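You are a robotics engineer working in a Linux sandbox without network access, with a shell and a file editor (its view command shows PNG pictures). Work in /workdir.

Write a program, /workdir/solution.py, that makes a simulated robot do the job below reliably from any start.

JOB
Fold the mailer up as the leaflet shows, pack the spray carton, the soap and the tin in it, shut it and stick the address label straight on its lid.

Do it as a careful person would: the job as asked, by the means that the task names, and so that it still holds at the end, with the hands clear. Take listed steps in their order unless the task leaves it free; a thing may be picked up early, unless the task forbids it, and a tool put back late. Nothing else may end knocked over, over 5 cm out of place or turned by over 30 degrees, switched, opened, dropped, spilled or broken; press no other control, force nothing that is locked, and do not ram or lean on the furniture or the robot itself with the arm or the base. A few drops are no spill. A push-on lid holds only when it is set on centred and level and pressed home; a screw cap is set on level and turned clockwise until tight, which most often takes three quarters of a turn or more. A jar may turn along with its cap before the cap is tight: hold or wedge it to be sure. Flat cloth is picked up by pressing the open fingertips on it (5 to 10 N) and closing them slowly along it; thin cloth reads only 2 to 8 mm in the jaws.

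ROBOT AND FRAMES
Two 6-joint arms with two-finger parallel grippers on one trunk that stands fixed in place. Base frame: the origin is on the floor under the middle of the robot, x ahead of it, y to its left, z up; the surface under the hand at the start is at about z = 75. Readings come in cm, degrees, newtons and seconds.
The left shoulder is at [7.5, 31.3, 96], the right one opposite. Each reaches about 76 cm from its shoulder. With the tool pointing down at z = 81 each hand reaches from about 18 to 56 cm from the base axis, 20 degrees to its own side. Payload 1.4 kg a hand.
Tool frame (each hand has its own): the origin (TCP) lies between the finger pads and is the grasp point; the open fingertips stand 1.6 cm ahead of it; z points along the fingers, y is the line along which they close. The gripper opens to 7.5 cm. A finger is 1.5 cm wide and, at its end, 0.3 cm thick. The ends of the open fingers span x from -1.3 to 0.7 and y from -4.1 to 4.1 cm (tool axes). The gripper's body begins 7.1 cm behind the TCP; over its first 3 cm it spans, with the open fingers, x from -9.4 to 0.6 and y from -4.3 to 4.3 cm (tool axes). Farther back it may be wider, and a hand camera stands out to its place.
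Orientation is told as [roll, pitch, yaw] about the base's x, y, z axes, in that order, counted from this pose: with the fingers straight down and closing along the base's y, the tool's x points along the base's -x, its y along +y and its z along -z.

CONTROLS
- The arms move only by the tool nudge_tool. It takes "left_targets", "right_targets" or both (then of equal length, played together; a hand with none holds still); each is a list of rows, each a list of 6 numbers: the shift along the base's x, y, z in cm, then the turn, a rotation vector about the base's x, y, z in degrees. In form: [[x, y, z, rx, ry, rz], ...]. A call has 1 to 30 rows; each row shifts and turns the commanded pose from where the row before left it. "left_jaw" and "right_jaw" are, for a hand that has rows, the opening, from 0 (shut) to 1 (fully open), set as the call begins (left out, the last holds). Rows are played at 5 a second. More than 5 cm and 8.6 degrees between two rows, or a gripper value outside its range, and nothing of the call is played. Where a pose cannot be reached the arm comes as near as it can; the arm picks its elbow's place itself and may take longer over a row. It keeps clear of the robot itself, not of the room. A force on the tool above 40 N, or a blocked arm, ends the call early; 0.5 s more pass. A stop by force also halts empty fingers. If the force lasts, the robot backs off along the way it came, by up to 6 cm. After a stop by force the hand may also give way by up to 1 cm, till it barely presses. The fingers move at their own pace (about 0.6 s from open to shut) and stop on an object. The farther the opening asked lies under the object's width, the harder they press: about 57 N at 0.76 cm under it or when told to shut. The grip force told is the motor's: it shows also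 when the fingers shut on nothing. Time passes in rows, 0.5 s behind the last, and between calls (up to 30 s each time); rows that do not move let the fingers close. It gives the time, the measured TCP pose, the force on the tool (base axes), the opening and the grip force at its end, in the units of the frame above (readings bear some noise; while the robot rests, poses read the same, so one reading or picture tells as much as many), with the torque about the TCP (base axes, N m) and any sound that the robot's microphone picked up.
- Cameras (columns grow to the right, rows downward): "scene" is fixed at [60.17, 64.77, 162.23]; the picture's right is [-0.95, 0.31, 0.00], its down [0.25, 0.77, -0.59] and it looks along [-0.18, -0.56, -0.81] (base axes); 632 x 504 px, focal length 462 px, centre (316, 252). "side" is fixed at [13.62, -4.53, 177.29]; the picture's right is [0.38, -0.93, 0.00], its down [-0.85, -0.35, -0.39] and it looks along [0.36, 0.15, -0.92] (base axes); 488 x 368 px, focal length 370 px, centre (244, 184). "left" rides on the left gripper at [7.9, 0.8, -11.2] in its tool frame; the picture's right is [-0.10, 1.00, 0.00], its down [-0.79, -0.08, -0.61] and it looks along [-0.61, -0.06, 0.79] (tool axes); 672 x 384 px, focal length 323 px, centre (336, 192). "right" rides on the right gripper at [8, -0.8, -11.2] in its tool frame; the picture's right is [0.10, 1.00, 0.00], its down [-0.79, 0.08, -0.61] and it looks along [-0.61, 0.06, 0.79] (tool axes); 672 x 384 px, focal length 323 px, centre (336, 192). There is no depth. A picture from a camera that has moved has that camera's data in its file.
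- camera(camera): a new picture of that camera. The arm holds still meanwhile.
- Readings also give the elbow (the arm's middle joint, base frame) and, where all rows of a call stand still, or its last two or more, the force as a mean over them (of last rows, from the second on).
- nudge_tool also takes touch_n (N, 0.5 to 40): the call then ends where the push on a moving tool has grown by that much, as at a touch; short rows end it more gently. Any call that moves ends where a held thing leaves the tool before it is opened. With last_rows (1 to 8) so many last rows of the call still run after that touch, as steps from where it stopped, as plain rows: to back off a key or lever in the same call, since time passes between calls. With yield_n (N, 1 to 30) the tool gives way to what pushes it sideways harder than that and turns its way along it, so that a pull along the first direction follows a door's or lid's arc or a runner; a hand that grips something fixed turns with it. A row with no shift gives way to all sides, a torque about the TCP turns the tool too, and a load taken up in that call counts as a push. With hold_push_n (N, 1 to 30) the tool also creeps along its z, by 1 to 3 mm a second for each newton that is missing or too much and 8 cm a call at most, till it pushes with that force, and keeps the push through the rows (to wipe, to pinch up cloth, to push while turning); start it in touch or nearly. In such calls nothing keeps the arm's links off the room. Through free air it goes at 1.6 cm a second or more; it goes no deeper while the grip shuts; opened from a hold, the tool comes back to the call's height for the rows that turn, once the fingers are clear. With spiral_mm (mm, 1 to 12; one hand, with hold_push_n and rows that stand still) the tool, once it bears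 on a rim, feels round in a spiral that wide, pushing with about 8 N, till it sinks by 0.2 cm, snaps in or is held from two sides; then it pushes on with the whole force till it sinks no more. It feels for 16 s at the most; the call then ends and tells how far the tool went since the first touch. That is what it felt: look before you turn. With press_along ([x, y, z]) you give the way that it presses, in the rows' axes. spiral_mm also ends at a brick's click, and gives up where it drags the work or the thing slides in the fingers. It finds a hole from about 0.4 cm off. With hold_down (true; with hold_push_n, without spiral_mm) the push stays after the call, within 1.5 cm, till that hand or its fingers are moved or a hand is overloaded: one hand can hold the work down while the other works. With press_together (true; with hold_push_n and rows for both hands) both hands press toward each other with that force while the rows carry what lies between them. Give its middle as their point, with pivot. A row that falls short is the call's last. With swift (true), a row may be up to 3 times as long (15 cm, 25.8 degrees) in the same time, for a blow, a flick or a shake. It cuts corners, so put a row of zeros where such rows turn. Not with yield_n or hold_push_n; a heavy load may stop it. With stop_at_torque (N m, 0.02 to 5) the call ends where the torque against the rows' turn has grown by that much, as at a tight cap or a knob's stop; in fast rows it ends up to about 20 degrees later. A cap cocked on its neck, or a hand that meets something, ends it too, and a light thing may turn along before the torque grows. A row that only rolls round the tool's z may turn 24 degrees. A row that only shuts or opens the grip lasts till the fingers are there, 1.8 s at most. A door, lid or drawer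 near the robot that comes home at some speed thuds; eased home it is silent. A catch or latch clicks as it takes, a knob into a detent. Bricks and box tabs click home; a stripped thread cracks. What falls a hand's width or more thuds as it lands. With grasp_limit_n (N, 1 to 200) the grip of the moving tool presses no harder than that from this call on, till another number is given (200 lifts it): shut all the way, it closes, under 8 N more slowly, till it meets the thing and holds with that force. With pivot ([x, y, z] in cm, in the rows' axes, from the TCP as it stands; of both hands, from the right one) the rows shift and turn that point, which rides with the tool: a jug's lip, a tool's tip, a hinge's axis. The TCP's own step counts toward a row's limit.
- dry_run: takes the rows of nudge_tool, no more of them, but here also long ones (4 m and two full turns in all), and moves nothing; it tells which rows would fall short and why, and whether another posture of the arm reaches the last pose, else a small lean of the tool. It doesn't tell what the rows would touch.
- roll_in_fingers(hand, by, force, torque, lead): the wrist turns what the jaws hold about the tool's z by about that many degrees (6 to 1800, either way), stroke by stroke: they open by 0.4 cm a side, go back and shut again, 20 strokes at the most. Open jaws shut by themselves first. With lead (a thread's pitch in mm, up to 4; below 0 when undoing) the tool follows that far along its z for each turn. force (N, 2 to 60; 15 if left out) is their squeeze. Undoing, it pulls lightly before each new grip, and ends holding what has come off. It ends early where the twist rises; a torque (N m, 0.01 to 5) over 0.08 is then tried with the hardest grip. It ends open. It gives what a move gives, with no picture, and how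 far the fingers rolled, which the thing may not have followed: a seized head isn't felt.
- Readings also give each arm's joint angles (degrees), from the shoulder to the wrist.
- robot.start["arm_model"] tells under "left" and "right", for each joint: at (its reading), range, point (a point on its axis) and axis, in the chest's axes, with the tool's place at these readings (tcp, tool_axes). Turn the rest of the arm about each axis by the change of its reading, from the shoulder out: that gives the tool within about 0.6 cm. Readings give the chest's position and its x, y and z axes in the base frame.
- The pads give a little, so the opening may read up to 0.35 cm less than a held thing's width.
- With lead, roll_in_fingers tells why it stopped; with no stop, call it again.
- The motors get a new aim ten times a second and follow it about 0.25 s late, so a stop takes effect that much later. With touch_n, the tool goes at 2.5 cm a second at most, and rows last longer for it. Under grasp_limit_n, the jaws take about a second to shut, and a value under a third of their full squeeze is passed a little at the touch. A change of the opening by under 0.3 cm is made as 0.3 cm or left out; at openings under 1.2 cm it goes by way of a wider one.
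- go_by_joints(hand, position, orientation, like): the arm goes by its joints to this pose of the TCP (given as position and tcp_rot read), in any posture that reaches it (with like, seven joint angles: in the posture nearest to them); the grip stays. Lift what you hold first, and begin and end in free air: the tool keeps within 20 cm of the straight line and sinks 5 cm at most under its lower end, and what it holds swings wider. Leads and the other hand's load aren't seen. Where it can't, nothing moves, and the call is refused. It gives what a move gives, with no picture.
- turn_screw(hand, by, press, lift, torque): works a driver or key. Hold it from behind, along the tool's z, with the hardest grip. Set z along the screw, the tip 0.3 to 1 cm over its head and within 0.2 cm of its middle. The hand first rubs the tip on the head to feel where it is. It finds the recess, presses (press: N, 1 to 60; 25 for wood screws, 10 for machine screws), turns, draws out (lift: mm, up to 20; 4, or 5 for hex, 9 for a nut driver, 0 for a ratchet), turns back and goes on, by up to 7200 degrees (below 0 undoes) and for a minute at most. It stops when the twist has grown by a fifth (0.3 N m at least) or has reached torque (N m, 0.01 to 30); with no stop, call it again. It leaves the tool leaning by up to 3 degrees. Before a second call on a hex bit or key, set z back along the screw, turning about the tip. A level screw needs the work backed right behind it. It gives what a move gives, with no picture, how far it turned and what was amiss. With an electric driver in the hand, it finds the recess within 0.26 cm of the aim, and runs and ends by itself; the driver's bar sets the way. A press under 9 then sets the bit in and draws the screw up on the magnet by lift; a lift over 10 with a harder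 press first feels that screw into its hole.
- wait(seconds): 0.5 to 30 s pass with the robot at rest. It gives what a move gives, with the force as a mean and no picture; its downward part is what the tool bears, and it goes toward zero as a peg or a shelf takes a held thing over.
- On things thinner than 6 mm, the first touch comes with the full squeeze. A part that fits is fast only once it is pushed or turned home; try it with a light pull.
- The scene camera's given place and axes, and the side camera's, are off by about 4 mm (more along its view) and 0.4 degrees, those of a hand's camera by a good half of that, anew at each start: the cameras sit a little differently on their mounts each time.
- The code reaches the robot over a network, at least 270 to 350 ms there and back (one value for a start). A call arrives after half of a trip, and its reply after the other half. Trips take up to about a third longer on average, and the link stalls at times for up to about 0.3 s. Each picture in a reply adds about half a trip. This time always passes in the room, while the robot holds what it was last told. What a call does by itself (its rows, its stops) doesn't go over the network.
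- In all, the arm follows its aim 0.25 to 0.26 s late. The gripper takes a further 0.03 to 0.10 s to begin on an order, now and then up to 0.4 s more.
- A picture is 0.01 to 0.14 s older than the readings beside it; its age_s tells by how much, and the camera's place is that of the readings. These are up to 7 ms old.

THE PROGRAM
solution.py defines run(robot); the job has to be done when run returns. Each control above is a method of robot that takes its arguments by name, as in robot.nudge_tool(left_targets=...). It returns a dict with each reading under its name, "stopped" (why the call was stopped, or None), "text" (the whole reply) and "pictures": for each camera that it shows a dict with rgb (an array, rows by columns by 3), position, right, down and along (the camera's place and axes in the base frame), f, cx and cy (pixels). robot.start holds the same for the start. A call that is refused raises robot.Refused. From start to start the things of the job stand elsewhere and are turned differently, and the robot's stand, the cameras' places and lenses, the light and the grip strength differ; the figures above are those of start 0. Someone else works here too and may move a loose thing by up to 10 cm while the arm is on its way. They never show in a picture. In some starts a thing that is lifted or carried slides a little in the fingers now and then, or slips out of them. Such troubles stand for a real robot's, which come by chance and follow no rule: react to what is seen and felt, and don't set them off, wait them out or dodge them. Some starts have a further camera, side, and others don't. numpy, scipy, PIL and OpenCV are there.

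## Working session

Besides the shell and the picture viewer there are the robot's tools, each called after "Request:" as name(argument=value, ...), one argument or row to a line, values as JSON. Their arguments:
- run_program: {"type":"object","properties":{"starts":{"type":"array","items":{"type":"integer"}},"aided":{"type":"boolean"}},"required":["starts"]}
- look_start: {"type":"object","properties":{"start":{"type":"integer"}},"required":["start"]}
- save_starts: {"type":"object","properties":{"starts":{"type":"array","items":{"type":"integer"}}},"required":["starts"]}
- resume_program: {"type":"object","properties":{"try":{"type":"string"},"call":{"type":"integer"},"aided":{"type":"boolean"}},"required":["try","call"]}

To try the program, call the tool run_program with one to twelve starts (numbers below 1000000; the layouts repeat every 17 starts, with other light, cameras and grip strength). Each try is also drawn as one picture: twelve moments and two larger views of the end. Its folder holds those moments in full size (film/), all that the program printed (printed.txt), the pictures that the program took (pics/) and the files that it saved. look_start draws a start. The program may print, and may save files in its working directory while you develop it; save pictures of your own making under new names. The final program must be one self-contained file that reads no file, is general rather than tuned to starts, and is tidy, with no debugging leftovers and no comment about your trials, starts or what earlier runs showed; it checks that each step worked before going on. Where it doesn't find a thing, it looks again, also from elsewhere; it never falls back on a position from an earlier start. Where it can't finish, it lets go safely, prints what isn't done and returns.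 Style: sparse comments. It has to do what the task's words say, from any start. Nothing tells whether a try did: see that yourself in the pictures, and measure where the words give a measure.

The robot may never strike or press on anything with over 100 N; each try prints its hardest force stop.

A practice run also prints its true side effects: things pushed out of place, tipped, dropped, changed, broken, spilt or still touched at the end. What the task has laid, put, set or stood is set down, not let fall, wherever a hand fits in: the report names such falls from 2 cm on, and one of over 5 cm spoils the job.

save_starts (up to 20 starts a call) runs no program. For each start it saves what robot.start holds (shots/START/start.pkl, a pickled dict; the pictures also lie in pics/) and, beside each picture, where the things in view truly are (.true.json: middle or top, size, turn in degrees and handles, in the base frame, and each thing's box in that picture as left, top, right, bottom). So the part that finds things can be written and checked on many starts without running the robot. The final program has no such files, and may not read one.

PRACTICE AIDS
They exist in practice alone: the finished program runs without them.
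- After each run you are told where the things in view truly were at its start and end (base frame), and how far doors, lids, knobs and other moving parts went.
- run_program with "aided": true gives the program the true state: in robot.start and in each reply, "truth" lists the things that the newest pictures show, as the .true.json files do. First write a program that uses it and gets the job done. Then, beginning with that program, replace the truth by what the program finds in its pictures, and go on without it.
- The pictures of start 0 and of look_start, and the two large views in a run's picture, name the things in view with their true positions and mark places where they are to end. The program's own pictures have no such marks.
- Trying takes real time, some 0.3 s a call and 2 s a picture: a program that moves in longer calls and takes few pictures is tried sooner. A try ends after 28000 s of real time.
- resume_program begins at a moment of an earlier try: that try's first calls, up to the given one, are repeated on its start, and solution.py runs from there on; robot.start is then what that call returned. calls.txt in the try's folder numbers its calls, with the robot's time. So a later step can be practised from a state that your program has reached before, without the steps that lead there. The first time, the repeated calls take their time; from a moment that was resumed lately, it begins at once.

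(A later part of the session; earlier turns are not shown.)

Request:
run_program(
  starts=[358,359,361,362,363,364,365,366,368,370,372,373],
)

```text
start 358: the program ran to its end; ended at 983 s after 566 calls; force stops 0; side effects: none; picture: runs/135_start358/film.png
truly, at the start (base frame, cm): mailer middle [45.6, -1.1, 75.1], turned -65.0 degrees; spray carton middle [42.2, 31.2, 75.9], turned 37.0 degrees; mailer inside top [46.0, -1.0, 75.3], turned -65.0 degrees; soap middle [38.9, -32.6, 75.8], turned -35.0 degrees; tin middle [64.2, 30.2, 75.8], turned 52.0 degrees; address label middle [53.0, -43.1, 82.5], turned -59.0 degrees; mailer left front ear middle [32.4, 6.0, 75.1], turned to -0.0 degrees (shut 90.0, open 0.0); mailer left wall top middle [38.4, 14.4, 75.1], turned to 0.0 degrees (shut 90.0, open 0.0); mailer left inner wall middle [36.9, 17.7, 75.1], turned to 0.0 degrees (shut 90.0, open 0.0); mailer left outer wall middle [40.0, 10.9, 75.1], turned to -0.0 degrees (shut 90.0, open 0.0); mailer left back ear middle [48.7, 13.5, 75.1], turned to 0.0 degrees (shut 90.0, open 0.0); mailer front wall middle [37.4, -5.0, 75.1], turned to 0.0 degrees (shut 90.0, open 0.0); mailer back wall middle [53.9, 2.7, 75.1], turned to -0.0 degrees (shut 90.0, open 0.0); mailer right front ear middle [42.5, -15.8, 75.1], turned to -0.0 degrees (shut 90.0, open 0.0); mailer left lid wing middle [57.2, 16.7, 75.1], turned to 0.0 degrees (shut 90.0, open 0.0); mailer right outer wall middle [51.2, -13.2, 75.1], turned to -0.0 degrees (shut 90.0, open 0.0)
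truly, at the end (base frame, cm): address label middle [41.4, -1.6, 82.0], turned -90.0 degrees; mailer left wall top middle [41.1, 10.0, 82.1], turned to 88.0 degrees (shut 90.0, open 0.0); mailer right wall top middle [41.6, -9.1, 82.1], turned to 88.5 degrees (shut 90.0, open 0.0); mailer left outer wall middle [41.1, 10.3, 78.6], turned to 89.6 degrees (shut 90.0, open 0.0); mailer right front ear middle [38.4, -9.1, 78.5], turned to 89.5 degrees (shut 90.0, open 0.0); mailer left lid wing middle [41.3, 9.2, 79.3], turned to 89.2 degrees (shut 90.0, open 0.0); mailer left inner wall middle [41.1, 9.6, 78.7], turned to 91.4 degrees (shut 90.0, open 0.0); mailer right outer wall middle [41.6, -9.4, 78.6], turned to 89.6 degrees (shut 90.0, open 0.0); mailer right lid wing middle [41.7, -8.3, 79.3], turned to 89.2 degrees (shut 90.0, open 0.0); mailer right inner wall middle [41.5, -8.7, 78.7], turned to 90.9 degrees (shut 90.0, open 0.0); mailer lid middle [41.4, 0.5, 81.8], turned to 91.4 degrees (shut 90.0, open 0.0); mailer front wall middle [35.6, 0.3, 78.6], turned to 89.4 degrees (shut 90.0, open 0.0); mailer tuck flap middle [35.9, 0.3, 78.5], turned to 88.2 degrees (shut 90.0, open 0.0); mailer back wall middle [46.9, 0.6, 78.6], turned to 91.0 degrees (shut 90.0, open 0.0); label feeder middle [56.7, -40.9, 78.7], turned -59.0 degrees
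truly, parts that move: mailer left front ear turns from 90 (shut) to 0 (open) degrees: -0 at the start, -0 to 172 on the way, 89.5 at the end; mailer left wall top turns from 90 (shut) to 0 (open) degrees: 0 at the start, 0 to 96.1 on the way, 88 at the end; mailer left inner wall turns from 90 (shut) to 0 (open) degrees: 0 at the start, 0 to 110.1 on the way, 91.4 at the end; mailer left outer wall turns from 90 (shut) to 0 (open) degrees: -0 at the start, -0 to 90.5 on the way, 89.6 at the end; mailer left back ear turns from 90 (shut) to 0 (open) degrees: 0 at the start, 0 to 172 on the way, 89.5 at the end; mailer front wall turns from 90 (shut) to 0 (open) degrees: 0 at the start, 0 to 133.6 on the way, 89.4 at the end; mailer back wall turns from 90 (shut) to 0 (open) degrees: -0 at the start, -0.2 to 92.4 on the way, 91 at the end; mailer right front ear turns from 90 (shut) to 0 (open) degrees: -0 at the start, -1.7 to 172 on the way, 89.5 at the end
The mailer is folded, packed, shut and labelled.

start 359: the program ran to its end; ended at 1028 s after 562 calls; force stops 0; side effects: none; picture: runs/135_start359/film.png
truly, at the start (base frame, cm): mailer middle [38.0, 6.1, 75.1], turned -101.0 degrees; spray carton middle [40.7, 38.9, 75.9], turned 129.0 degrees; mailer inside top [38.3, 6.0, 75.3], turned -101.0 degrees; soap middle [42.1, -21.2, 75.8], turned -112.0 degrees; tin middle [61.6, 26.3, 75.8], turned -54.0 degrees; address label middle [57.0, -27.7, 82.5], turned -73.0 degrees; mailer right front ear middle [26.8, -4.0, 75.1], turned to -0.0 degrees (shut 90.0, open 0.0); mailer right wall top middle [34.7, -10.7, 75.1], turned to 0.0 degrees (shut 90.0, open 0.0); mailer right outer wall middle [35.4, -6.9, 75.1], turned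 to -0.0 degrees (shut 90.0, open 0.0); mailer right inner wall middle [34.0, -14.3, 75.1], turned to 0.0 degrees (shut 90.0, open 0.0); mailer front wall middle [29.0, 7.8, 75.1], turned to 0.0 degrees (shut 90.0, open 0.0); mailer left front ear middle [31.5, 19.6, 75.1], turned to -0.0 degrees (shut 90.0, open 0.0); mailer right back ear middle [44.4, -7.4, 75.1], turned to 0.0 degrees (shut 90.0, open 0.0); mailer left outer wall middle [40.5, 19.2, 75.1], turned to -0.0 degrees (shut 90.0, open 0.0); mailer left wall top middle [41.2, 22.9, 75.1], turned to 0.0 degrees (shut 90.0, open 0.0); mailer left inner wall middle [42.0, 26.5, 75.1], turned to 0.0 degrees (shut 90.0, open 0.0)
truly, at the end (base frame, cm): address label middle [41.6, -0.9, 82.0], turned -91.0 degrees; mailer right wall top middle [41.0, -8.4, 82.1], turned to 88.4 degrees (shut 90.0, open 0.0); mailer left wall top middle [41.2, 10.6, 82.1], turned to 87.2 degrees (shut 90.0, open 0.0); mailer right front ear middle [37.8, -8.4, 78.5], turned to 89.5 degrees (shut 90.0, open 0.0); mailer right outer wall middle [41.0, -8.8, 78.6], turned to 89.6 degrees (shut 90.0, open 0.0); mailer left outer wall middle [41.2, 10.9, 78.6], turned to 89.6 degrees (shut 90.0, open 0.0); mailer right lid wing middle [41.2, -7.7, 79.3], turned to 89.2 degrees (shut 90.0, open 0.0); mailer right inner wall middle [41.0, -8.1, 78.7], turned to 91.0 degrees (shut 90.0, open 0.0); mailer left lid wing middle [41.4, 9.8, 79.3], turned to 89.2 degrees (shut 90.0, open 0.0); mailer left inner wall middle [41.2, 10.2, 78.7], turned to 92.2 degrees (shut 90.0, open 0.0); mailer lid middle [41.1, 1.1, 81.8], turned to 91.4 degrees (shut 90.0, open 0.0); mailer front wall middle [35.4, 1.1, 78.6], turned to 89.4 degrees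 (shut 90.0, open 0.0); mailer tuck flap middle [35.7, 1.1, 78.5], turned to 88.2 degrees (shut 90.0, open 0.0); mailer back wall middle [46.7, 1.0, 78.6], turned to 91.0 degrees (shut 90.0, open 0.0); label feeder middle [61.1, -26.5, 78.7], turned -73.0 degrees
truly, parts that move: mailer right front ear turns from 90 (shut) to 0 (open) degrees: -0 at the start, -1.5 to 172 on the way, 89.5 at the end; mailer right wall top turns from 90 (shut) to 0 (open) degrees: 0 at the start, 0 to 96.3 on the way, 88.4 at the end; mailer right outer wall turns from 90 (shut) to 0 (open) degrees: -0 at the start, -0 to 90.7 on the way, 89.6 at the end; mailer right inner wall turns from 90 (shut) to 0 (open) degrees: 0 at the start, 0 to 110.4 on the way, 91 at the end; mailer front wall turns from 90 (shut) to 0 (open) degrees: 0 at the start, 0 to 134.7 on the way, 89.4 at the end; mailer left front ear turns from 90 (shut) to 0 (open) degrees: -0 at the start, -0.8 to 172 on the way, 89.6 at the end; mailer right back ear turns from 90 (shut) to 0 (open) degrees: 0 at the start, 0 to 172 on the way, 89.5 at the end; mailer left outer wall turns from 90 (shut) to 0 (open) degrees: -0 at the start, -0 to 90.4 on the way, 89.6 at the end
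The mailer is folded, packed, shut and labelled.

start 361: the program ran to its end; ended at 1016 s after 591 calls; force stops 1, the hardest at 40 N; side effects: none; picture: runs/135_start361/film.png
truly, at the start (base frame, cm): mailer middle [32.6, 6.7, 75.1], turned -93.0 degrees; spray carton middle [48.4, 46.3, 75.9], turned 73.0 degrees; mailer inside top [33.0, 6.7, 75.3], turned -93.0 degrees; soap middle [35.4, -27.4, 75.8], turned -124.0 degrees; tin middle [64.2, 22.0, 75.8], turned 35.0 degrees; address label middle [48.5, -22.6, 82.5], turned -122.0 degrees; mailer left outer wall middle [33.3, 20.0, 75.1], turned to -0.0 degrees (shut 90.0, open 0.0); mailer right front ear middle [23.0, -4.8, 75.1], turned to -0.0 degrees (shut 90.0, open 0.0); mailer right outer wall middle [31.8, -6.6, 75.1], turned to -0.0 degrees (shut 90.0, open 0.0); mailer left wall top middle [33.5, 23.8, 75.1], turned to 0.0 degrees (shut 90.0, open 0.0); mailer right wall top middle [31.6, -10.3, 75.1], turned to 0.0 degrees (shut 90.0, open 0.0); mailer left back ear middle [42.2, 18.2, 75.1], turned to 0.0 degrees (shut 90.0, open 0.0); mailer left inner wall middle [33.7, 27.5, 75.1], turned to 0.0 degrees (shut 90.0, open 0.0); mailer right inner wall middle [31.4, -14.1, 75.1], turned to 0.0 degrees (shut 90.0, open 0.0); mailer left front ear middle [24.3, 19.2, 75.1], turned to -0.0 degrees (shut 90.0, open 0.0); mailer front wall middle [23.5, 7.2, 75.1], turned to -0.0 degrees (shut 90.0, open 0.0)
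truly, at the end (base frame, cm): address label middle [40.9, -1.5, 82.0], turned -90.0 degrees; mailer left wall top middle [40.9, 10.2, 82.1], turned to 88.6 degrees (shut 90.0, open 0.0); mailer right wall top middle [40.9, -8.8, 82.1], turned to 89.2 degrees (shut 90.0, open 0.0); mailer left front ear middle [37.7, 10.2, 78.5], turned to 89.6 degrees (shut 90.0, open 0.0); mailer left outer wall middle [40.9, 10.5, 78.6], turned to 89.6 degrees (shut 90.0, open 0.0); mailer right outer wall middle [40.9, -9.2, 78.6], turned to 89.6 degrees (shut 90.0, open 0.0); mailer left lid wing middle [41.1, 9.4, 79.3], turned to 89.2 degrees (shut 90.0, open 0.0); mailer right lid wing middle [41.1, -8.1, 79.3], turned to 89.2 degrees (shut 90.0, open 0.0); mailer left inner wall middle [40.9, 9.8, 78.7], turned to 90.8 degrees (shut 90.0, open 0.0); mailer right inner wall middle [40.9, -8.5, 78.7], turned to 90.2 degrees (shut 90.0, open 0.0); label feeder middle [52.2, -24.9, 78.7], turned -122.0 degrees; mailer lid middle [41.0, 0.7, 81.8], turned to 91.4 degrees (shut 90.0, open 0.0); mailer front wall middle [35.2, 0.7, 78.6], turned to 89.4 degrees (shut 90.0, open 0.0); mailer tuck flap middle [35.5, 0.7, 78.5], turned to 88.2 degrees (shut 90.0, open 0.0); mailer back wall middle [46.5, 0.7, 78.6], turned to 91.0 degrees (shut 90.0, open 0.0)
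truly, parts that move: mailer left outer wall turns from 90 (shut) to 0 (open) degrees: -0 at the start, -0.1 to 90.4 on the way, 89.6 at the end; mailer right front ear turns from 90 (shut) to 0 (open) degrees: -0 at the start, -3.1 to 172 on the way, 89.5 at the end; mailer right outer wall turns from 90 (shut) to 0 (open) degrees: -0 at the start, -0 to 90.4 on the way, 89.6 at the end; mailer left wall top turns from 90 (shut) to 0 (open) degrees: 0 at the start, 0 to 96.7 on the way, 88.6 at the end; mailer right wall top turns from 90 (shut) to 0 (open) degrees: 0 at the start, 0 to 99.1 on the way, 89.2 at the end; mailer left back ear turns from 90 (shut) to 0 (open) degrees: 0 at the start, 0 to 172 on the way, 89.5 at the end; mailer left inner wall turns from 90 (shut) to 0 (open) degrees: 0 at the start, 0 to 109.7 on the way, 90.8 at the end; mailer right inner wall turns from 90 (shut) to 0 (open) degrees: 0 at the start, 0 to 110.9 on the way, 90.2 at the end
The mailer is folded, packed, shut and labelled.

start 362: the program ran to its end; ended at 1097 s after 598 calls; force stops 0; side effects: none; picture: runs/135_start362/film.png
truly, at the start (base frame, cm): mailer middle [28.8, 15.5, 75.1], turned -114.0 degrees; spray carton middle [38.8, 46.6, 75.9], turned -67.0 degrees; mailer inside top [29.2, 15.3, 75.3], turned -114.0 degrees; soap middle [27.2, -19.9, 75.8], turned -86.0 degrees; tin middle [48.7, 30.7, 75.8], turned 78.0 degrees; address label middle [35.7, -27.0, 82.5], turned -96.0 degrees; mailer right back ear middle [32.0, 0.8, 75.1], turned to 0.0 degrees (shut 90.0, open 0.0); mailer right wall top middle [21.7, -0.1, 75.1], turned to 0.0 degrees (shut 90.0, open 0.0); mailer right outer wall middle [23.3, 3.3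, 75.1], turned to -0.0 degrees (shut 90.0, open 0.0); mailer right inner wall middle [20.2, -3.5, 75.1], turned to 0.0 degrees (shut 90.0, open 0.0); mailer left outer wall middle [34.3, 27.6, 75.1], turned to -0.0 degrees (shut 90.0, open 0.0); mailer left wall top middle [35.8, 31.0, 75.1], turned to 0.0 degrees (shut 90.0, open 0.0); mailer right lid wing middle [40.6, -2.2, 75.1], turned to 0.0 degrees (shut 90.0, open 0.0); mailer left inner wall middle [37.4, 34.4, 75.1], turned to 0.0 degrees (shut 90.0, open 0.0); mailer left front ear middle [25.6, 30.1, 75.1], turned to -0.0 degrees (shut 90.0, open 0.0); mailer right front ear middle [15.7, 8.2, 75.1], turned to -0.0 degrees (shut 90.0, open 0.0)
truly, at the end (base frame, cm): address label middle [41.3, -0.9, 82.0], turned -90.0 degrees; label feeder middle [40.0, -27.4, 78.7], turned -96.0 degrees; mailer right wall top middle [41.4, -8.6, 82.1], turned to 88.9 degrees (shut 90.0, open 0.0); mailer left wall top middle [41.2, 10.5, 82.1], turned to 88.9 degrees (shut 90.0, open 0.0); mailer right front ear middle [38.2, -8.6, 78.5], turned to 89.5 degrees (shut 90.0, open 0.0); mailer right outer wall middle [41.4, -8.9, 78.6], turned to 89.6 degrees (shut 90.0, open 0.0); mailer left outer wall middle [41.2, 10.8, 78.6], turned to 89.6 degrees (shut 90.0, open 0.0); mailer right lid wing middle [41.5, -7.8, 79.3], turned to 89.2 degrees (shut 90.0, open 0.0); mailer left lid wing middle [41.4, 9.7, 79.3], turned to 89.2 degrees (shut 90.0, open 0.0); mailer right inner wall middle [41.4, -8.2, 78.7], turned to 90.5 degrees (shut 90.0, open 0.0); mailer left inner wall middle [41.2, 10.1, 78.7], turned to 90.5 degrees (shut 90.0, open 0.0); mailer lid middle [41.3, 1.0, 81.8], turned to 91.4 degrees (shut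 90.0, open 0.0); mailer front wall middle [35.6, 0.9, 78.6], turned to 89.4 degrees (shut 90.0, open 0.0); mailer tuck flap middle [35.9, 0.9, 78.5], turned to 88.2 degrees (shut 90.0, open 0.0); mailer back wall middle [46.9, 1.0, 78.6], turned to 91.0 degrees (shut 90.0, open 0.0); mailer leaflet middle [75.0, 7.8, 88.3], turned -90.0 degrees
truly, parts that move: mailer right back ear turns from 90 (shut) to 0 (open) degrees: 0 at the start, -0.1 to 172 on the way, 89.5 at the end; mailer right wall top turns from 90 (shut) to 0 (open) degrees: 0 at the start, 0 to 98.6 on the way, 88.9 at the end; mailer right outer wall turns from 90 (shut) to 0 (open) degrees: -0 at the start, -0.1 to 90.5 on the way, 89.6 at the end; mailer right inner wall turns from 90 (shut) to 0 (open) degrees: 0 at the start, 0 to 110.8 on the way, 90.5 at the end; mailer left outer wall turns from 90 (shut) to 0 (open) degrees: -0 at the start, -0 to 90.5 on the way, 89.6 at the end; mailer left wall top turns from 90 (shut) to 0 (open) degrees: 0 at the start, 0 to 98.1 on the way, 88.9 at the end; mailer right lid wing turns from 90 (shut) to 0 (open) degrees: 0 at the start, 0 to 163.6 on the way, 89.2 at the end; mailer left inner wall turns from 90 (shut) to 0 (open) degrees: 0 at the start, 0 to 111.7 on the way, 90.5 at the end
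The mailer is folded, packed, shut and labelled.

start 363: the program ran to its end; ended at 1097 s after 601 calls; force stops 0; side effects: none; picture: runs/135_start363/film.png
truly, at the start (base frame, cm): mailer middle [27.8, 7.2, 75.1], turned -88.0 degrees; spray carton middle [53.5, 29.5, 75.9], turned 62.0 degrees; mailer inside top [28.2, 7.2, 75.3], turned -88.0 degrees; soap middle [31.9, -28.6, 75.8], turned 1.0 degrees; tin middle [49.7, 40.5, 75.8], turned 170.0 degrees; address label middle [43.6, -26.1, 82.5], turned -72.0 degrees; mailer right outer wall middle [28.1, -6.1, 75.1], turned to -0.0 degrees (shut 90.0, open 0.0); mailer right wall top middle [28.2, -9.9, 75.1], turned to 0.0 degrees (shut 90.0, open 0.0); mailer right inner wall middle [28.3, -13.6, 75.1], turned to 0.0 degrees (shut 90.0, open 0.0); mailer right front ear middle [19.1, -5.1, 75.1], turned to -0.0 degrees (shut 90.0, open 0.0); mailer right back ear middle [37.0, -4.6, 75.1], turned to 0.0 degrees (shut 90.0, open 0.0); mailer front wall middle [18.7, 6.9, 75.1], turned to -0.0 degrees (shut 90.0, open 0.0); mailer back wall middle [36.9, 7.4, 75.1], turned to -0.0 degrees (shut 90.0, open 0.0); mailer right lid wing middle [46.1, -3.6, 75.1], turned to 0.0 degrees (shut 90.0, open 0.0); mailer left inner wall middle [27.2, 28.0, 75.1], turned to 0.0 degrees (shut 90.0, open 0.0); mailer lid middle [45.8, 7.7, 75.1], turned to -0.0 degrees (shut 90.0, open 0.0)
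truly, at the end (base frame, cm): address label middle [41.4, -0.6, 82.0], turned -89.0 degrees; mailer right wall top middle [41.4, -8.5, 82.1], turned to 89.8 degrees (shut 90.0, open 0.0); mailer left wall top middle [41.7, 10.5, 82.1], turned to 88.0 degrees (shut 90.0, open 0.0); label feeder middle [47.7, -24.7, 78.7], turned -72.0 degrees; mailer right outer wall middle [41.3, -8.9, 78.6], turned to 89.6 degrees (shut 90.0, open 0.0); mailer left front ear middle [38.5, 10.6, 78.5], turned to 89.6 degrees (shut 90.0, open 0.0); mailer right lid wing middle [41.5, -7.7, 79.3], turned to 89.2 degrees (shut 90.0, open 0.0); mailer right inner wall middle [41.4, -8.1, 78.7], turned to 89.6 degrees (shut 90.0, open 0.0); mailer left outer wall middle [41.7, 10.8, 78.6], turned to 89.6 degrees (shut 90.0, open 0.0); mailer left lid wing middle [41.9, 9.7, 79.3], turned to 89.2 degrees (shut 90.0, open 0.0); mailer left inner wall middle [41.7, 10.1, 78.7], turned to 91.4 degrees (shut 90.0, open 0.0); mailer lid middle [41.6, 1.0, 81.8], turned to 91.5 degrees (shut 90.0, open 0.0); mailer front wall middle [35.8, 1.1, 78.6], turned to 89.4 degrees (shut 90.0, open 0.0); mailer tuck flap middle [36.1, 1.1, 78.5], turned to 88.2 degrees (shut 90.0, open 0.0); mailer back wall middle [47.1, 0.9, 78.6], turned to 90.9 degrees (shut 90.0, open 0.0); mailer leaflet middle [74.3, 9.2, 88.3], turned -89.0 degrees
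truly, parts that move: mailer right outer wall turns from 90 (shut) to 0 (open) degrees: -0 at the start, -0 to 90.4 on the way, 89.6 at the end; mailer right wall top turns from 90 (shut) to 0 (open) degrees: 0 at the start, 0 to 98.8 on the way, 89.8 at the end; mailer right inner wall turns from 90 (shut) to 0 (open) degrees: 0 at the start, 0 to 108.1 on the way, 89.6 at the end; mailer right front ear turns from 90 (shut) to 0 (open) degrees: -0 at the start, -1.5 to 172 on the way, 89.5 at the end; mailer right back ear turns from 90 (shut) to 0 (open) degrees: 0 at the start, -0.1 to 172 on the way, 89.5 at the end; mailer front wall turns from 90 (shut) to 0 (open) degrees: -0 at the start, -0 to 135.2 on the way, 89.4 at the end; mailer back wall turns from 90 (shut) to 0 (open) degrees: -0 at the start, -0 to 92.5 on the way, 90.9 at the end; mailer right lid wing turns from 90 (shut) to 0 (open) degrees: 0 at the start, 0 to 164.9 on the way, 89.2 at the end
The mailer is folded, packed, shut and labelled.

start 364: the program ran to its end; ended at 1049 s after 582 calls; force stops 0; side effects: none; picture: runs/135_start364/film.png
truly, at the start (base frame, cm): mailer middle [36.8, 10.4, 75.1], turned -85.0 degrees; spray carton middle [45.6, 42.2, 75.9], turned -72.0 degrees; mailer inside top [37.2, 10.5, 75.3], turned -85.0 degrees; soap middle [35.1, -20.7, 75.8], turned -83.0 degrees; tin middle [59.7, 29.3, 75.8], turned 119.0 degrees; address label middle [44.9, -27.3, 82.5], turned -75.0 degrees; mailer right front ear middle [28.9, -2.3, 75.1], turned to -0.0 degrees (shut 90.0, open 0.0); mailer left outer wall middle [35.7, 23.7, 75.1], turned to -0.0 degrees (shut 90.0, open 0.0); mailer left wall top middle [35.4, 27.5, 75.1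], turned to 0.0 degrees (shut 90.0, open 0.0); mailer left front ear middle [26.9, 21.6, 75.1], turned to -0.0 degrees (shut 90.0, open 0.0); mailer left inner wall middle [35.0, 31.2, 75.1], turned to 0.0 degrees (shut 90.0, open 0.0); mailer right outer wall middle [37.9, -2.8, 75.1], turned to -0.0 degrees (shut 90.0, open 0.0); mailer right wall top middle [38.3, -6.6, 75.1], turned to 0.0 degrees (shut 90.0, open 0.0); mailer left back ear middle [44.7, 23.2, 75.1], turned to 0.0 degrees (shut 90.0, open 0.0); mailer right inner wall middle [38.6, -10.3, 75.1], turned to 0.0 degrees (shut 90.0, open 0.0); mailer front wall middle [27.8, 9.7, 75.1], turned to -0.0 degrees (shut 90.0, open 0.0)
truly, at the end (base frame, cm): address label middle [41.3, -1.3, 82.0], turned -91.0 degrees; mailer right wall top middle [41.3, -8.7, 82.1], turned to 87.8 degrees (shut 90.0, open 0.0); mailer left wall top middle [41.2, 10.4, 82.1], turned to 88.1 degrees (shut 90.0, open 0.0); mailer right outer wall middle [41.3, -9.0, 78.6], turned to 89.6 degrees (shut 90.0, open 0.0); mailer left outer wall middle [41.2, 10.7, 78.6], turned to 89.6 degrees (shut 90.0, open 0.0); mailer right lid wing middle [41.4, -7.9, 79.3], turned to 89.2 degrees (shut 90.0, open 0.0); mailer right inner wall middle [41.3, -8.3, 78.7], turned to 91.6 degrees (shut 90.0, open 0.0); mailer left lid wing middle [41.4, 9.6, 79.3], turned to 89.2 degrees (shut 90.0, open 0.0); mailer left inner wall middle [41.2, 10.0, 78.7], turned to 91.3 degrees (shut 90.0, open 0.0); label feeder middle [49.0, -26.2, 78.7], turned -75.0 degrees; mailer lid middle [41.3, 0.9, 81.8], turned to 91.5 degrees (shut 90.0, open 0.0); mailer front wall middle [35.5, 0.8, 78.6], turned to 89.4 degrees (shut 90.0, open 0.0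); mailer tuck flap middle [35.8, 0.8, 78.5], turned to 88.2 degrees (shut 90.0, open 0.0); mailer back wall middle [46.8, 0.9, 78.6], turned to 91.0 degrees (shut 90.0, open 0.0)
truly, parts that move: mailer right front ear turns from 90 (shut) to 0 (open) degrees: -0 at the start, -3.1 to 172 on the way, 89.5 at the end; mailer left outer wall turns from 90 (shut) to 0 (open) degrees: -0 at the start, -0 to 90.5 on the way, 89.6 at the end; mailer left wall top turns from 90 (shut) to 0 (open) degrees: 0 at the start, 0 to 98.2 on the way, 88.1 at the end; mailer left front ear turns from 90 (shut) to 0 (open) degrees: -0 at the start, -3.1 to 172 on the way, 89.5 at the end; mailer left inner wall turns from 90 (shut) to 0 (open) degrees: 0 at the start, 0 to 110.3 on the way, 91.3 at the end; mailer right outer wall turns from 90 (shut) to 0 (open) degrees: -0 at the start, -0.1 to 90.4 on the way, 89.6 at the end; mailer right wall top turns from 90 (shut) to 0 (open) degrees: 0 at the start, 0 to 90.8 on the way, 87.8 at the end; mailer left back ear turns from 90 (shut) to 0 (open) degrees: 0 at the start, 0 to 172 on the way, 89.5 at the end
The mailer is folded, packed, shut and labelled.

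start 365: the program ran to its end; ended at 1044 s after 585 calls; force stops 0; side effects: none; picture: runs/135_start365/film.png
truly, at the start (base frame, cm): mailer middle [35.7, 1.1, 75.1], turned -94.0 degrees; spray carton middle [59.0, 26.3, 75.9], turned 156.0 degrees; mailer inside top [36.1, 1.1, 75.3], turned -94.0 degrees; soap middle [39.8, -31.9, 75.8], turned 88.0 degrees; tin middle [43.0, 31.1, 75.8], turned 151.0 degrees; address label middle [53.4, -26.9, 82.5], turned -92.0 degrees; mailer right outer wall middle [34.7, -12.2, 75.1], turned to -0.0 degrees (shut 90.0, open 0.0); mailer right wall top middle [34.4, -15.9, 75.1], turned to 0.0 degrees (shut 90.0, open 0.0); mailer right front ear middle [25.9, -10.2, 75.1], turned to -0.0 degrees (shut 90.0, open 0.0); mailer right inner wall middle [34.2, -19.6, 75.1], turned to 0.0 degrees (shut 90.0, open 0.0); mailer right back ear middle [43.8, -11.5, 75.1], turned to 0.0 degrees (shut 90.0, open 0.0); mailer front wall middle [26.7, 1.8, 75.1], turned to -0.0 degrees (shut 90.0, open 0.0); mailer left front ear middle [27.7, 13.8, 75.1], turned to -0.0 degrees (shut 90.0, open 0.0); mailer left outer wall middle [36.7, 14.4, 75.1], turned to -0.0 degrees (shut 90.0, open 0.0); mailer left wall top middle [37.0, 18.1, 75.1], turned to 0.0 degrees (shut 90.0, open 0.0); mailer back wall middle [44.8, 0.4, 75.1], turned to -0.0 degrees (shut 90.0, open 0.0)
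truly, at the end (base frame, cm): address label middle [39.9, -1.4, 82.0], turned -91.0 degrees; mailer left wall top middle [40.8, 10.0, 82.1], turned to 88.0 degrees (shut 90.0, open 0.0); mailer right wall top middle [40.6, -9.1, 82.1], turned to 87.7 degrees (shut 90.0, open 0.0); mailer right front ear middle [37.5, -9.0, 78.5], turned to 89.5 degrees (shut 90.0, open 0.0); mailer left outer wall middle [40.8, 10.3, 78.6], turned to 89.6 degrees (shut 90.0, open 0.0); mailer right outer wall middle [40.6, -9.4, 78.6], turned to 89.6 degrees (shut 90.0, open 0.0); mailer left lid wing middle [40.9, 9.2, 79.3], turned to 89.6 degrees (shut 90.0, open 0.0); mailer right lid wing middle [40.8, -8.3, 79.3], turned to 89.2 degrees (shut 90.0, open 0.0); mailer left inner wall middle [40.8, 9.6, 78.7], turned to 91.4 degrees (shut 90.0, open 0.0); mailer right inner wall middle [40.7, -8.7, 78.7], turned to 91.7 degrees (shut 90.0, open 0.0); mailer lid middle [40.7, 0.5, 81.8], turned to 91.4 degrees (shut 90.0, open 0.0); mailer front wall middle [35.0, 0.5, 78.6], turned to 89.3 degrees (shut 90.0, open 0.0); mailer tuck flap middle [35.3, 0.5, 78.5], turned to 88.2 degrees (shut 90.0, open 0.0); label feeder middle [57.7, -27.0, 78.7], turned -92.0 degrees; mailer back wall middle [46.3, 0.4, 78.6], turned to 91.0 degrees (shut 90.0, open 0.0)
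truly, parts that move: mailer right outer wall turns from 90 (shut) to 0 (open) degrees: -0 at the start, -0 to 90.9 on the way, 89.6 at the end; mailer right wall top turns from 90 (shut) to 0 (open) degrees: 0 at the start, 0 to 93.3 on the way, 87.7 at the end; mailer right front ear turns from 90 (shut) to 0 (open) degrees: -0 at the start, -1.5 to 172 on the way, 89.5 at the end; mailer right inner wall turns from 90 (shut) to 0 (open) degrees: 0 at the start, 0 to 111.3 on the way, 91.7 at the end; mailer right back ear turns from 90 (shut) to 0 (open) degrees: 0 at the start, 0 to 172 on the way, 89.5 at the end; mailer front wall turns from 90 (shut) to 0 (open) degrees: -0 at the start, -0 to 134.2 on the way, 89.3 at the end; mailer left front ear turns from 90 (shut) to 0 (open) degrees: -0 at the start, -0.1 to 172 on the way, 89.5 at the end; mailer left outer wall turns from 90 (shut) to 0 (open) degrees: -0 at the start, -0 to 90.4 on the way, 89.6 at the end
The mailer is folded, packed, shut and labelled.

start 366: the program ran to its end; ended at 1059 s after 590 calls; force stops 0; side effects: none; picture: runs/135_start366/film.png
truly, at the start (base frame, cm): mailer middle [29.5, 7.9, 75.1], turned -80.0 degrees; spray carton middle [58.8, 37.4, 75.9], turned 84.0 degrees; mailer inside top [29.9, 8.0, 75.3], turned -80.0 degrees; soap middle [49.3, -11.7, 75.8], turned -1.0 degrees; tin middle [39.8, 35.5, 75.8], turned -80.0 degrees; address label middle [39.6, -25.0, 82.5], turned -122.0 degrees; mailer right front ear middle [22.7, -5.4, 75.1], turned to -0.0 degrees (shut 90.0, open 0.0); mailer right outer wall middle [31.8, -5.2, 75.1], turned to -0.0 degrees (shut 90.0, open 0.0); mailer right wall top middle [32.4, -8.9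, 75.1], turned to 0.0 degrees (shut 90.0, open 0.0); mailer right inner wall middle [33.0, -12.6, 75.1], turned to 0.0 degrees (shut 90.0, open 0.0); mailer front wall middle [20.6, 6.4, 75.1], turned to 0.0 degrees (shut 90.0, open 0.0); mailer right back ear middle [40.4, -2.4, 75.1], turned to 0.0 degrees (shut 90.0, open 0.0); mailer back wall middle [38.5, 9.5, 75.1], turned to -0.0 degrees (shut 90.0, open 0.0); mailer left inner wall middle [26.1, 28.5, 75.1], turned to 0.0 degrees (shut 90.0, open 0.0); mailer right lid wing middle [49.2, -0.2, 75.1], turned to 0.0 degrees (shut 90.0, open 0.0); mailer left front ear middle [18.7, 18.3, 75.1], turned to -0.0 degrees (shut 90.0, open 0.0)
truly, at the end (base frame, cm): address label middle [40.9, -1.0, 82.0], turned -91.0 degrees; mailer left wall top middle [41.1, 10.2, 82.1], turned to 88.0 degrees (shut 90.0, open 0.0); mailer right wall top middle [40.6, -8.9, 82.1], turned to 88.4 degrees (shut 90.0, open 0.0); label feeder middle [43.2, -27.3, 78.7], turned -122.0 degrees; mailer left front ear middle [38.0, 10.3, 78.5], turned to 89.6 degrees (shut 90.0, open 0.0); mailer left outer wall middle [41.2, 10.5, 78.6], turned to 89.6 degrees (shut 90.0, open 0.0); mailer left lid wing middle [41.3, 9.4, 79.3], turned to 89.2 degrees (shut 90.0, open 0.0); mailer right outer wall middle [40.6, -9.2, 78.6], turned to 89.6 degrees (shut 90.0, open 0.0); mailer left inner wall middle [41.1, 9.8, 78.7], turned to 91.4 degrees (shut 90.0, open 0.0); mailer right lid wing middle [40.8, -8.1, 79.3], turned to 89.2 degrees (shut 90.0, open 0.0); mailer right inner wall middle [40.7, -8.5, 78.7], turned to 91.0 degrees (shut 90.0, open 0.0); mailer lid middle [40.9, 0.7, 81.8], turned to 91.5 degrees (shut 90.0, open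 0.0); mailer front wall middle [35.2, 0.8, 78.6], turned to 89.4 degrees (shut 90.0, open 0.0); mailer tuck flap middle [35.5, 0.8, 78.5], turned to 88.1 degrees (shut 90.0, open 0.0); mailer back wall middle [46.5, 0.5, 78.6], turned to 90.9 degrees (shut 90.0, open 0.0); mailer leaflet middle [74.8, 13.2, 88.3], turned -90.0 degrees
truly, parts that move: mailer right front ear turns from 90 (shut) to 0 (open) degrees: -0 at the start, -1.6 to 172 on the way, 89.5 at the end; mailer right outer wall turns from 90 (shut) to 0 (open) degrees: -0 at the start, -0 to 90.4 on the way, 89.6 at the end; mailer right wall top turns from 90 (shut) to 0 (open) degrees: 0 at the start, 0 to 98.3 on the way, 88.4 at the end; mailer right inner wall turns from 90 (shut) to 0 (open) degrees: 0 at the start, 0 to 112.4 on the way, 91 at the end; mailer front wall turns from 90 (shut) to 0 (open) degrees: 0 at the start, 0 to 129.2 on the way, 89.4 at the end; mailer right back ear turns from 90 (shut) to 0 (open) degrees: 0 at the start, -0.1 to 172 on the way, 89.5 at the end; mailer back wall turns from 90 (shut) to 0 (open) degrees: -0 at the start, -0 to 92.5 on the way, 90.9 at the end; mailer left inner wall turns from 90 (shut) to 0 (open) degrees: 0 at the start, 0 to 108.5 on the way, 91.4 at the end
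The mailer is folded, packed, shut and labelled.

start 368: the program ran to its end; ended at 1075 s after 591 calls; force stops 0; side effects: none; picture: runs/135_start368/film.png
truly, at the start (base frame, cm): mailer middle [29.4, 13.2, 75.1], turned -113.0 degrees; spray carton middle [47.5, 42.4, 75.9], turned -138.0 degrees; mailer inside top [29.7, 13.1, 75.3], turned -113.0 degrees; soap middle [23.1, -21.0, 75.8], turned -171.0 degrees; tin middle [49.0, 27.4, 75.8], turned -150.0 degrees; address label middle [37.8, -31.2, 82.5], turned -90.0 degrees; mailer left outer wall middle [34.7, 25.4, 75.1], turned to -0.0 degrees (shut 90.0, open 0.0); mailer right wall top middle [22.6, -2.4, 75.1], turned to 0.0 degrees (shut 90.0, open 0.0); mailer left wall top middle [36.2, 28.9, 75.1], turned to 0.0 degrees (shut 90.0, open 0.0); mailer right inner wall middle [21.1, -5.8, 75.1], turned to 0.0 degrees (shut 90.0, open 0.0); mailer right outer wall middle [24.1, 1.0, 75.1], turned to -0.0 degrees (shut 90.0, open 0.0); mailer right back ear middle [32.8, -1.3, 75.1], turned to 0.0 degrees (shut 90.0, open 0.0); mailer left front ear middle [25.9, 27.8, 75.1], turned to -0.0 degrees (shut 90.0, open 0.0); mailer left inner wall middle [37.7, 32.3, 75.1], turned to 0.0 degrees (shut 90.0, open 0.0); mailer left back ear middle [42.4, 20.7, 75.1], turned to 0.0 degrees (shut 90.0, open 0.0); mailer front wall middle [21.1, 16.9, 75.1], turned to 0.0 degrees (shut 90.0, open 0.0)
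truly, at the end (base frame, cm): address label middle [41.1, -1.7, 82.0], turned -91.0 degrees; mailer right wall top middle [40.6, -9.5, 82.1], turned to 87.4 degrees (shut 90.0, open 0.0); mailer left wall top middle [40.9, 9.6, 82.1], turned to 87.9 degrees (shut 90.0, open 0.0); label feeder middle [42.1, -31.2, 78.7], turned -90.0 degrees; mailer right front ear middle [37.5, -9.4, 78.5], turned to 89.5 degrees (shut 90.0, open 0.0); mailer left front ear middle [37.7, 9.6, 78.5], turned to 89.6 degrees (shut 90.0, open 0.0); mailer right outer wall middle [40.6, -9.8, 78.6], turned to 89.6 degrees (shut 90.0, open 0.0); mailer left outer wall middle [40.9, 9.9, 78.6], turned to 89.6 degrees (shut 90.0, open 0.0); mailer right lid wing middle [40.8, -8.7, 79.3], turned to 89.2 degrees (shut 90.0, open 0.0); mailer right inner wall middle [40.6, -9.1, 78.7], turned to 92.0 degrees (shut 90.0, open 0.0); mailer left lid wing middle [41.1, 8.8, 79.3], turned to 89.2 degrees (shut 90.0, open 0.0); mailer left inner wall middle [40.9, 9.2, 78.7], turned to 91.5 degrees (shut 90.0, open 0.0); mailer lid middle [40.8, 0.1, 81.8], turned to 91.5 degrees (shut 90.0, open 0.0); mailer front wall middle [35.1, 0.1, 78.6], turned to 89.4 degrees (shut 90.0, open 0.0); mailer tuck flap middle [35.4, 0.1, 78.5], turned to 88.1 degrees (shut 90.0, open 0.0); mailer back wall middle [46.4, 0.0, 78.6], turned to 90.9 degrees (shut 90.0, open 0.0)
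truly, parts that move: mailer left outer wall turns from 90 (shut) to 0 (open) degrees: -0 at the start, -0 to 90.4 on the way, 89.6 at the end; mailer right wall top turns from 90 (shut) to 0 (open) degrees: 0 at the start, 0 to 90.7 on the way, 87.4 at the end; mailer left wall top turns from 90 (shut) to 0 (open) degrees: 0 at the start, 0 to 97.3 on the way, 87.9 at the end; mailer right inner wall turns from 90 (shut) to 0 (open) degrees: 0 at the start, 0 to 106.3 on the way, 92 at the end; mailer right outer wall turns from 90 (shut) to 0 (open) degrees: -0 at the start, -0.1 to 90.4 on the way, 89.6 at the end; mailer right back ear turns from 90 (shut) to 0 (open) degrees: 0 at the start, -0.1 to 172 on the way, 89.5 at the end; mailer left front ear turns from 90 (shut) to 0 (open) degrees: -0 at the start, -2.1 to 172 on the way, 89.6 at the end; mailer left inner wall turns from 90 (shut) to 0 (open) degrees: 0 at the start, 0 to 107.7 on the way, 91.5 at the end
The mailer is folded, packed, shut and labelled.

start 370: the program ran to its end; ended at 1001 s after 567 calls; force stops 0; side effects: none; picture: runs/135_start370/film.png
truly, at the start (base frame, cm): mailer middle [43.5, -3.3, 75.1], turned -96.0 degrees; spray carton middle [43.5, 29.9, 75.9], turned -137.0 degrees; mailer inside top [43.9, -3.3, 75.3], turned -96.0 degrees; soap middle [67.0, -25.2, 75.8], turned 6.0 degrees; tin middle [62.4, 20.8, 75.8], turned 147.0 degrees; address label middle [61.2, -37.2, 82.5], turned -86.0 degrees; mailer left front ear middle [35.7, 9.5, 75.1], turned to -0.0 degrees (shut 90.0, open 0.0); mailer left outer wall middle [44.8, 10.0, 75.1], turned to -0.0 degrees (shut 90.0, open 0.0); mailer left wall top middle [45.1, 13.7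, 75.1], turned to 0.0 degrees (shut 90.0, open 0.0); mailer front wall middle [34.4, -2.4, 75.1], turned to 0.0 degrees (shut 90.0, open 0.0); mailer left inner wall middle [45.5, 17.4, 75.1], turned to 0.0 degrees (shut 90.0, open 0.0); mailer left back ear middle [53.6, 7.8, 75.1], turned to 0.0 degrees (shut 90.0, open 0.0); mailer right front ear middle [33.4, -14.4, 75.1], turned to -0.0 degrees (shut 90.0, open 0.0); mailer back wall middle [52.6, -4.2, 75.1], turned to -0.0 degrees (shut 90.0, open 0.0); mailer right outer wall middle [42.2, -16.5, 75.1], turned to -0.0 degrees (shut 90.0, open 0.0); mailer right inner wall middle [41.5, -24.0, 75.1], turned to 0.0 degrees (shut 90.0, open 0.0)
truly, at the end (base frame, cm): address label middle [42.0, -1.2, 82.0], turned -90.0 degrees; mailer left wall top middle [41.4, 10.4, 82.1], turned to 89.0 degrees (shut 90.0, open 0.0); mailer right wall top middle [41.7, -8.6, 82.1], turned to 88.0 degrees (shut 90.0, open 0.0); mailer left outer wall middle [41.4, 10.7, 78.6], turned to 89.6 degrees (shut 90.0, open 0.0); mailer left lid wing middle [41.6, 9.6, 79.3], turned to 89.2 degrees (shut 90.0, open 0.0); mailer left inner wall middle [41.4, 10.0, 78.7], turned to 90.4 degrees (shut 90.0, open 0.0); mailer right outer wall middle [41.7, -9.0, 78.6], turned to 89.6 degrees (shut 90.0, open 0.0); mailer right lid wing middle [41.9, -7.9, 79.3], turned to 89.2 degrees (shut 90.0, open 0.0); mailer right inner wall middle [41.7, -8.3, 78.7], turned to 91.4 degrees (shut 90.0, open 0.0); mailer lid middle [41.6, 0.9, 81.8], turned to 91.5 degrees (shut 90.0, open 0.0); mailer front wall middle [35.9, 0.8, 78.6], turned to 89.4 degrees (shut 90.0, open 0.0); mailer tuck flap middle [36.2, 0.8, 78.5], turned to 88.1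 degrees (shut 90.0, open 0.0); mailer back wall middle [47.2, 1.0, 78.6], turned to 90.9 degrees (shut 90.0, open 0.0); label feeder middle [65.5, -36.9, 78.7], turned -86.0 degrees
truly, parts that move: mailer left front ear turns from 90 (shut) to 0 (open) degrees: -0 at the start, -0.9 to 172 on the way, 89.5 at the end; mailer left outer wall turns from 90 (shut) to 0 (open) degrees: -0 at the start, -0 to 90.5 on the way, 89.6 at the end; mailer left wall top turns from 90 (shut) to 0 (open) degrees: 0 at the start, 0 to 98.3 on the way, 89 at the end; mailer front wall turns from 90 (shut) to 0 (open) degrees: 0 at the start, 0 to 134.8 on the way, 89.4 at the end; mailer left inner wall turns from 90 (shut) to 0 (open) degrees: 0 at the start, 0 to 108.1 on the way, 90.4 at the end; mailer left back ear turns from 90 (shut) to 0 (open) degrees: 0 at the start, 0 to 172 on the way, 89.5 at the end; mailer right front ear turns from 90 (shut) to 0 (open) degrees: -0 at the start, -1.9 to 172 on the way, 89.5 at the end; mailer back wall turns from 90 (shut) to 0 (open) degrees: -0 at the start, -0.1 to 92.4 on the way, 90.9 at the end
The mailer is folded, packed, shut and labelled.

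start 372: the program ran to its end; ended at 1005 s after 571 calls; force stops 0; side effects: none; picture: runs/135_start372/film.png
truly, at the start (base frame, cm): mailer middle [40.2, -4.7, 75.1], turned -125.0 degrees; spray carton middle [35.8, 39.7, 75.9], turned 16.0 degrees; mailer inside top [40.6, -4.9, 75.3], turned -125.0 degrees; soap middle [38.8, -31.3, 75.8], turned -96.0 degrees; tin middle [61.6, 20.6, 75.8], turned -180.0 degrees; address label middle [63.5, -32.9, 82.5], turned -96.0 degrees; mailer left front ear middle [39.7, 10.3, 75.1], turned to -0.0 degrees (shut 90.0, open 0.0); mailer front wall middle [32.8, 0.5, 75.1], turned to 0.0 degrees (shut 90.0, open 0.0); mailer right front ear middle [26.0, -9.5, 75.1], turned to -0.0 degrees (shut 90.0, open 0.0); mailer right outer wall middle [32.7, -15.6, 75.1], turned to -0.0 degrees (shut 90.0, open 0.0); mailer left outer wall middle [47.8, 6.2, 75.1], turned to -0.0 degrees (shut 90.0, open 0.0); mailer right wall top middle [30.5, -18.7, 75.1], turned to 0.0 degrees (shut 90.0, open 0.0); mailer right inner wall middle [28.4, -21.8, 75.1], turned to 0.0 degrees (shut 90.0, open 0.0); mailer left wall top middle [50.0, 9.3, 75.1], turned to 0.0 degrees (shut 90.0, open 0.0); mailer left inner wall middle [52.1, 12.4, 75.1], turned to 0.0 degrees (shut 90.0, open 0.0); mailer right back ear middle [40.8, -19.7, 75.1], turned to 0.0 degrees (shut 90.0, open 0.0)
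truly, at the end (base frame, cm): address label middle [40.9, -1.3, 82.0], turned -91.0 degrees; mailer right wall top middle [40.8, -8.9, 82.1], turned to 88.9 degrees (shut 90.0, open 0.0); mailer left wall top middle [41.1, 10.1, 82.1], turned to 87.8 degrees (shut 90.0, open 0.0); mailer right front ear middle [37.7, -8.9, 78.5], turned to 89.5 degrees (shut 90.0, open 0.0); mailer left front ear middle [37.9, 10.2, 78.5], turned to 89.5 degrees (shut 90.0, open 0.0); mailer right outer wall middle [40.8, -9.2, 78.6], turned to 89.6 degrees (shut 90.0, open 0.0); mailer left outer wall middle [41.1, 10.5, 78.6], turned to 89.6 degrees (shut 90.0, open 0.0); mailer right lid wing middle [41.0, -8.1, 79.3], turned to 89.2 degrees (shut 90.0, open 0.0); mailer left lid wing middle [41.3, 9.3, 79.3], turned to 89.2 degrees (shut 90.0, open 0.0); mailer right inner wall middle [40.8, -8.5, 78.7], turned to 90.5 degrees (shut 90.0, open 0.0); mailer left inner wall middle [41.1, 9.7, 78.7], turned to 91.6 degrees (shut 90.0, open 0.0); mailer lid middle [41.0, 0.6, 81.8], turned to 91.4 degrees (shut 90.0, open 0.0); mailer front wall middle [35.3, 0.7, 78.6], turned to 89.3 degrees (shut 90.0, open 0.0); mailer tuck flap middle [35.6, 0.7, 78.5], turned to 88.2 degrees (shut 90.0, open 0.0); mailer back wall middle [46.6, 0.5, 78.6], turned to 91.0 degrees (shut 90.0, open 0.0); label feeder middle [67.8, -33.4, 78.7], turned -96.0 degrees
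truly, parts that move: mailer left front ear turns from 90 (shut) to 0 (open) degrees: -0 at the start, -0 to 172 on the way, 89.5 at the end; mailer front wall turns from 90 (shut) to 0 (open) degrees: 0 at the start, 0 to 119.8 on the way, 89.3 at the end; mailer right front ear turns from 90 (shut) to 0 (open) degrees: -0 at the start, -1.8 to 172 on the way, 89.5 at the end; mailer right outer wall turns from 90 (shut) to 0 (open) degrees: -0 at the start, -0 to 90.4 on the way, 89.6 at the end; mailer left outer wall turns from 90 (shut) to 0 (open) degrees: -0 at the start, -0 to 90.4 on the way, 89.6 at the end; mailer right wall top turns from 90 (shut) to 0 (open) degrees: 0 at the start, 0 to 90.7 on the way, 88.9 at the end; mailer right inner wall turns from 90 (shut) to 0 (open) degrees: 0 at the start, 0 to 108.8 on the way, 90.5 at the end; mailer left wall top turns from 90 (shut) to 0 (open) degrees: 0 at the start, 0 to 98.4 on the way, 87.8 at the end
The mailer is folded, packed, shut and labelled.

start 373: the program ran to its end; ended at 1039 s after 575 calls; force stops 0; side effects: none; picture: runs/135_start373/film.png
truly, at the start (base frame, cm): mailer middle [36.9, 9.1, 75.1], turned -91.0 degrees; spray carton middle [30.1, 49.3, 75.9], turned 126.0 degrees; mailer inside top [37.3, 9.0, 75.3], turned -91.0 degrees; soap middle [45.5, -19.0, 75.8], turned -72.0 degrees; tin middle [46.0, 37.8, 75.8], turned 163.0 degrees; address label middle [56.8, -15.0, 82.5], turned -106.0 degrees; mailer right front ear middle [27.9, -2.9, 75.1], turned to -0.0 degrees (shut 90.0, open 0.0); mailer right outer wall middle [36.8, -4.2, 75.1], turned to -0.0 degrees (shut 90.0, open 0.0); mailer right wall top middle [36.8, -8.0,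 75.1], turned to 0.0 degrees (shut 90.0, open 0.0); mailer right inner wall middle [36.7, -11.8, 75.1], turned to 0.0 degrees (shut 90.0, open 0.0); mailer front wall middle [27.9, 9.1, 75.1], turned to 0.0 degrees (shut 90.0, open 0.0); mailer left front ear middle [28.1, 21.1, 75.1], turned to -0.0 degrees (shut 90.0, open 0.0); mailer left wall top middle [37.1, 26.1, 75.1], turned to 0.0 degrees (shut 90.0, open 0.0); mailer left outer wall middle [37.0, 22.4, 75.1], turned to -0.0 degrees (shut 90.0, open 0.0); mailer left inner wall middle [37.1, 29.9, 75.1], turned to 0.0 degrees (shut 90.0, open 0.0); mailer right back ear middle [45.8, -3.0, 75.1], turned to 0.0 degrees (shut 90.0, open 0.0)
truly, at the end (base frame, cm): address label middle [40.0, -0.9, 82.0], turned -89.0 degrees; mailer right wall top middle [40.3, -8.5, 82.1], turned to 88.2 degrees (shut 90.0, open 0.0); mailer left wall top middle [40.2, 10.6, 82.1], turned to 88.0 degrees (shut 90.0, open 0.0); mailer right front ear middle [37.1, -8.5, 78.5], turned to 89.5 degrees (shut 90.0, open 0.0); mailer left front ear middle [37.0, 10.6, 78.5], turned to 89.5 degrees (shut 90.0, open 0.0); mailer right outer wall middle [40.3, -8.8, 78.6], turned to 89.6 degrees (shut 90.0, open 0.0); mailer left outer wall middle [40.1, 10.9, 78.6], turned to 89.6 degrees (shut 90.0, open 0.0); mailer right lid wing middle [40.5, -7.7, 79.3], turned to 89.2 degrees (shut 90.0, open 0.0); mailer left lid wing middle [40.3, 9.8, 79.3], turned to 89.2 degrees (shut 90.0, open 0.0); mailer right inner wall middle [40.3, -8.1, 78.7], turned to 91.2 degrees (shut 90.0, open 0.0); mailer left inner wall middle [40.2, 10.2, 78.7], turned to 91.4 degrees (shut 90.0, open 0.0); mailer lid middle [40.3, 1.1, 81.8],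 turned to 91.4 degrees (shut 90.0, open 0.0); mailer front wall middle [34.5, 1.0, 78.6], turned to 89.4 degrees (shut 90.0, open 0.0); mailer tuck flap middle [34.8, 1.0, 78.5], turned to 88.2 degrees (shut 90.0, open 0.0); mailer back wall middle [45.8, 1.1, 78.6], turned to 91.0 degrees (shut 90.0, open 0.0); label feeder middle [60.9, -16.2, 78.7], turned -106.0 degrees
truly, parts that move: mailer right front ear turns from 90 (shut) to 0 (open) degrees: -0 at the start, -2.5 to 172 on the way, 89.5 at the end; mailer right outer wall turns from 90 (shut) to 0 (open) degrees: -0 at the start, -0 to 90.4 on the way, 89.6 at the end; mailer right wall top turns from 90 (shut) to 0 (open) degrees: 0 at the start, 0 to 98 on the way, 88.2 at the end; mailer right inner wall turns from 90 (shut) to 0 (open) degrees: 0 at the start, 0 to 110.7 on the way, 91.2 at the end; mailer front wall turns from 90 (shut) to 0 (open) degrees: 0 at the start, 0 to 135.8 on the way, 89.4 at the end; mailer left front ear turns from 90 (shut) to 0 (open) degrees: -0 at the start, -2.5 to 172 on the way, 89.5 at the end; mailer left wall top turns from 90 (shut) to 0 (open) degrees: 0 at the start, 0 to 98.2 on the way, 88 at the end; mailer left outer wall turns from 90 (shut) to 0 (open) degrees: -0 at the start, -0 to 90.5 on the way, 89.6 at the end
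The mailer is folded, packed, shut and labelled.
```

```bash
cd /workdir; ls runs/135_start358 runs/135_start358/film; ls runs/135_start358/pics | grep png | tail -75 | tr '\n' ' '; cat runs/135_start361/printed.txt; grep -n -i "stop" runs/135_start361/calls.txt | head; tail -3 runs/135_start361/calls.txt
```

```text
runs/135_start358:
calls.txt
film
film.png
pics
printed.txt
solution.py

runs/135_start358/film:
00_0s.png
01_72s.png
02_137s.png
03_235s.png
04_388s.png
05_480s.png
06_614s.png
07_721s.png
08_833s.png
09_900s.png
10_935s.png
11_983s.png
403_right.png 405_right.png 410_scene.png 411_side.png 412_left.png 413_right.png 421_left.png 423_left.png 428_scene.png 429_side.png 430_left.png 431_right.png 438_scene.png 439_side.png 440_left.png 441_right.png 450_scene.png 451_side.png 452_left.png 453_right.png 458_scene.png 459_side.png 460_left.png 461_right.png 468_scene.png 469_side.png 470_left.png 471_right.png 479_scene.png 480_side.png 481_left.png 482_right.png 489_scene.png 490_side.png 491_left.png 492_right.png 497_scene.png 498_side.png 499_left.png 500_right.png 505_scene.png 506_side.png 507_left.png 508_right.png 525_scene.png 526_side.png 527_left.png 528_right.png 536_scene.png 537_side.png 538_left.png 550_scene.png 551_side.png 552_left.png 553_right.png 556_right.png 558_right.png 566_scene.png 567_side.png 568_left.png 569_right.png 570_left.png 571_scene.png 572_side.png 574_left.png 575_scene.png 576_side.png 593_scene.png 594_side.png 595_left.png 596_right.png 597_left.png 598_right.png 599_scene.png 600_side.png The mailer is folded, packed, shut and labelled.
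589 1015.0 s camera
590 1015.5 s camera
591 1016.0 s camera
```

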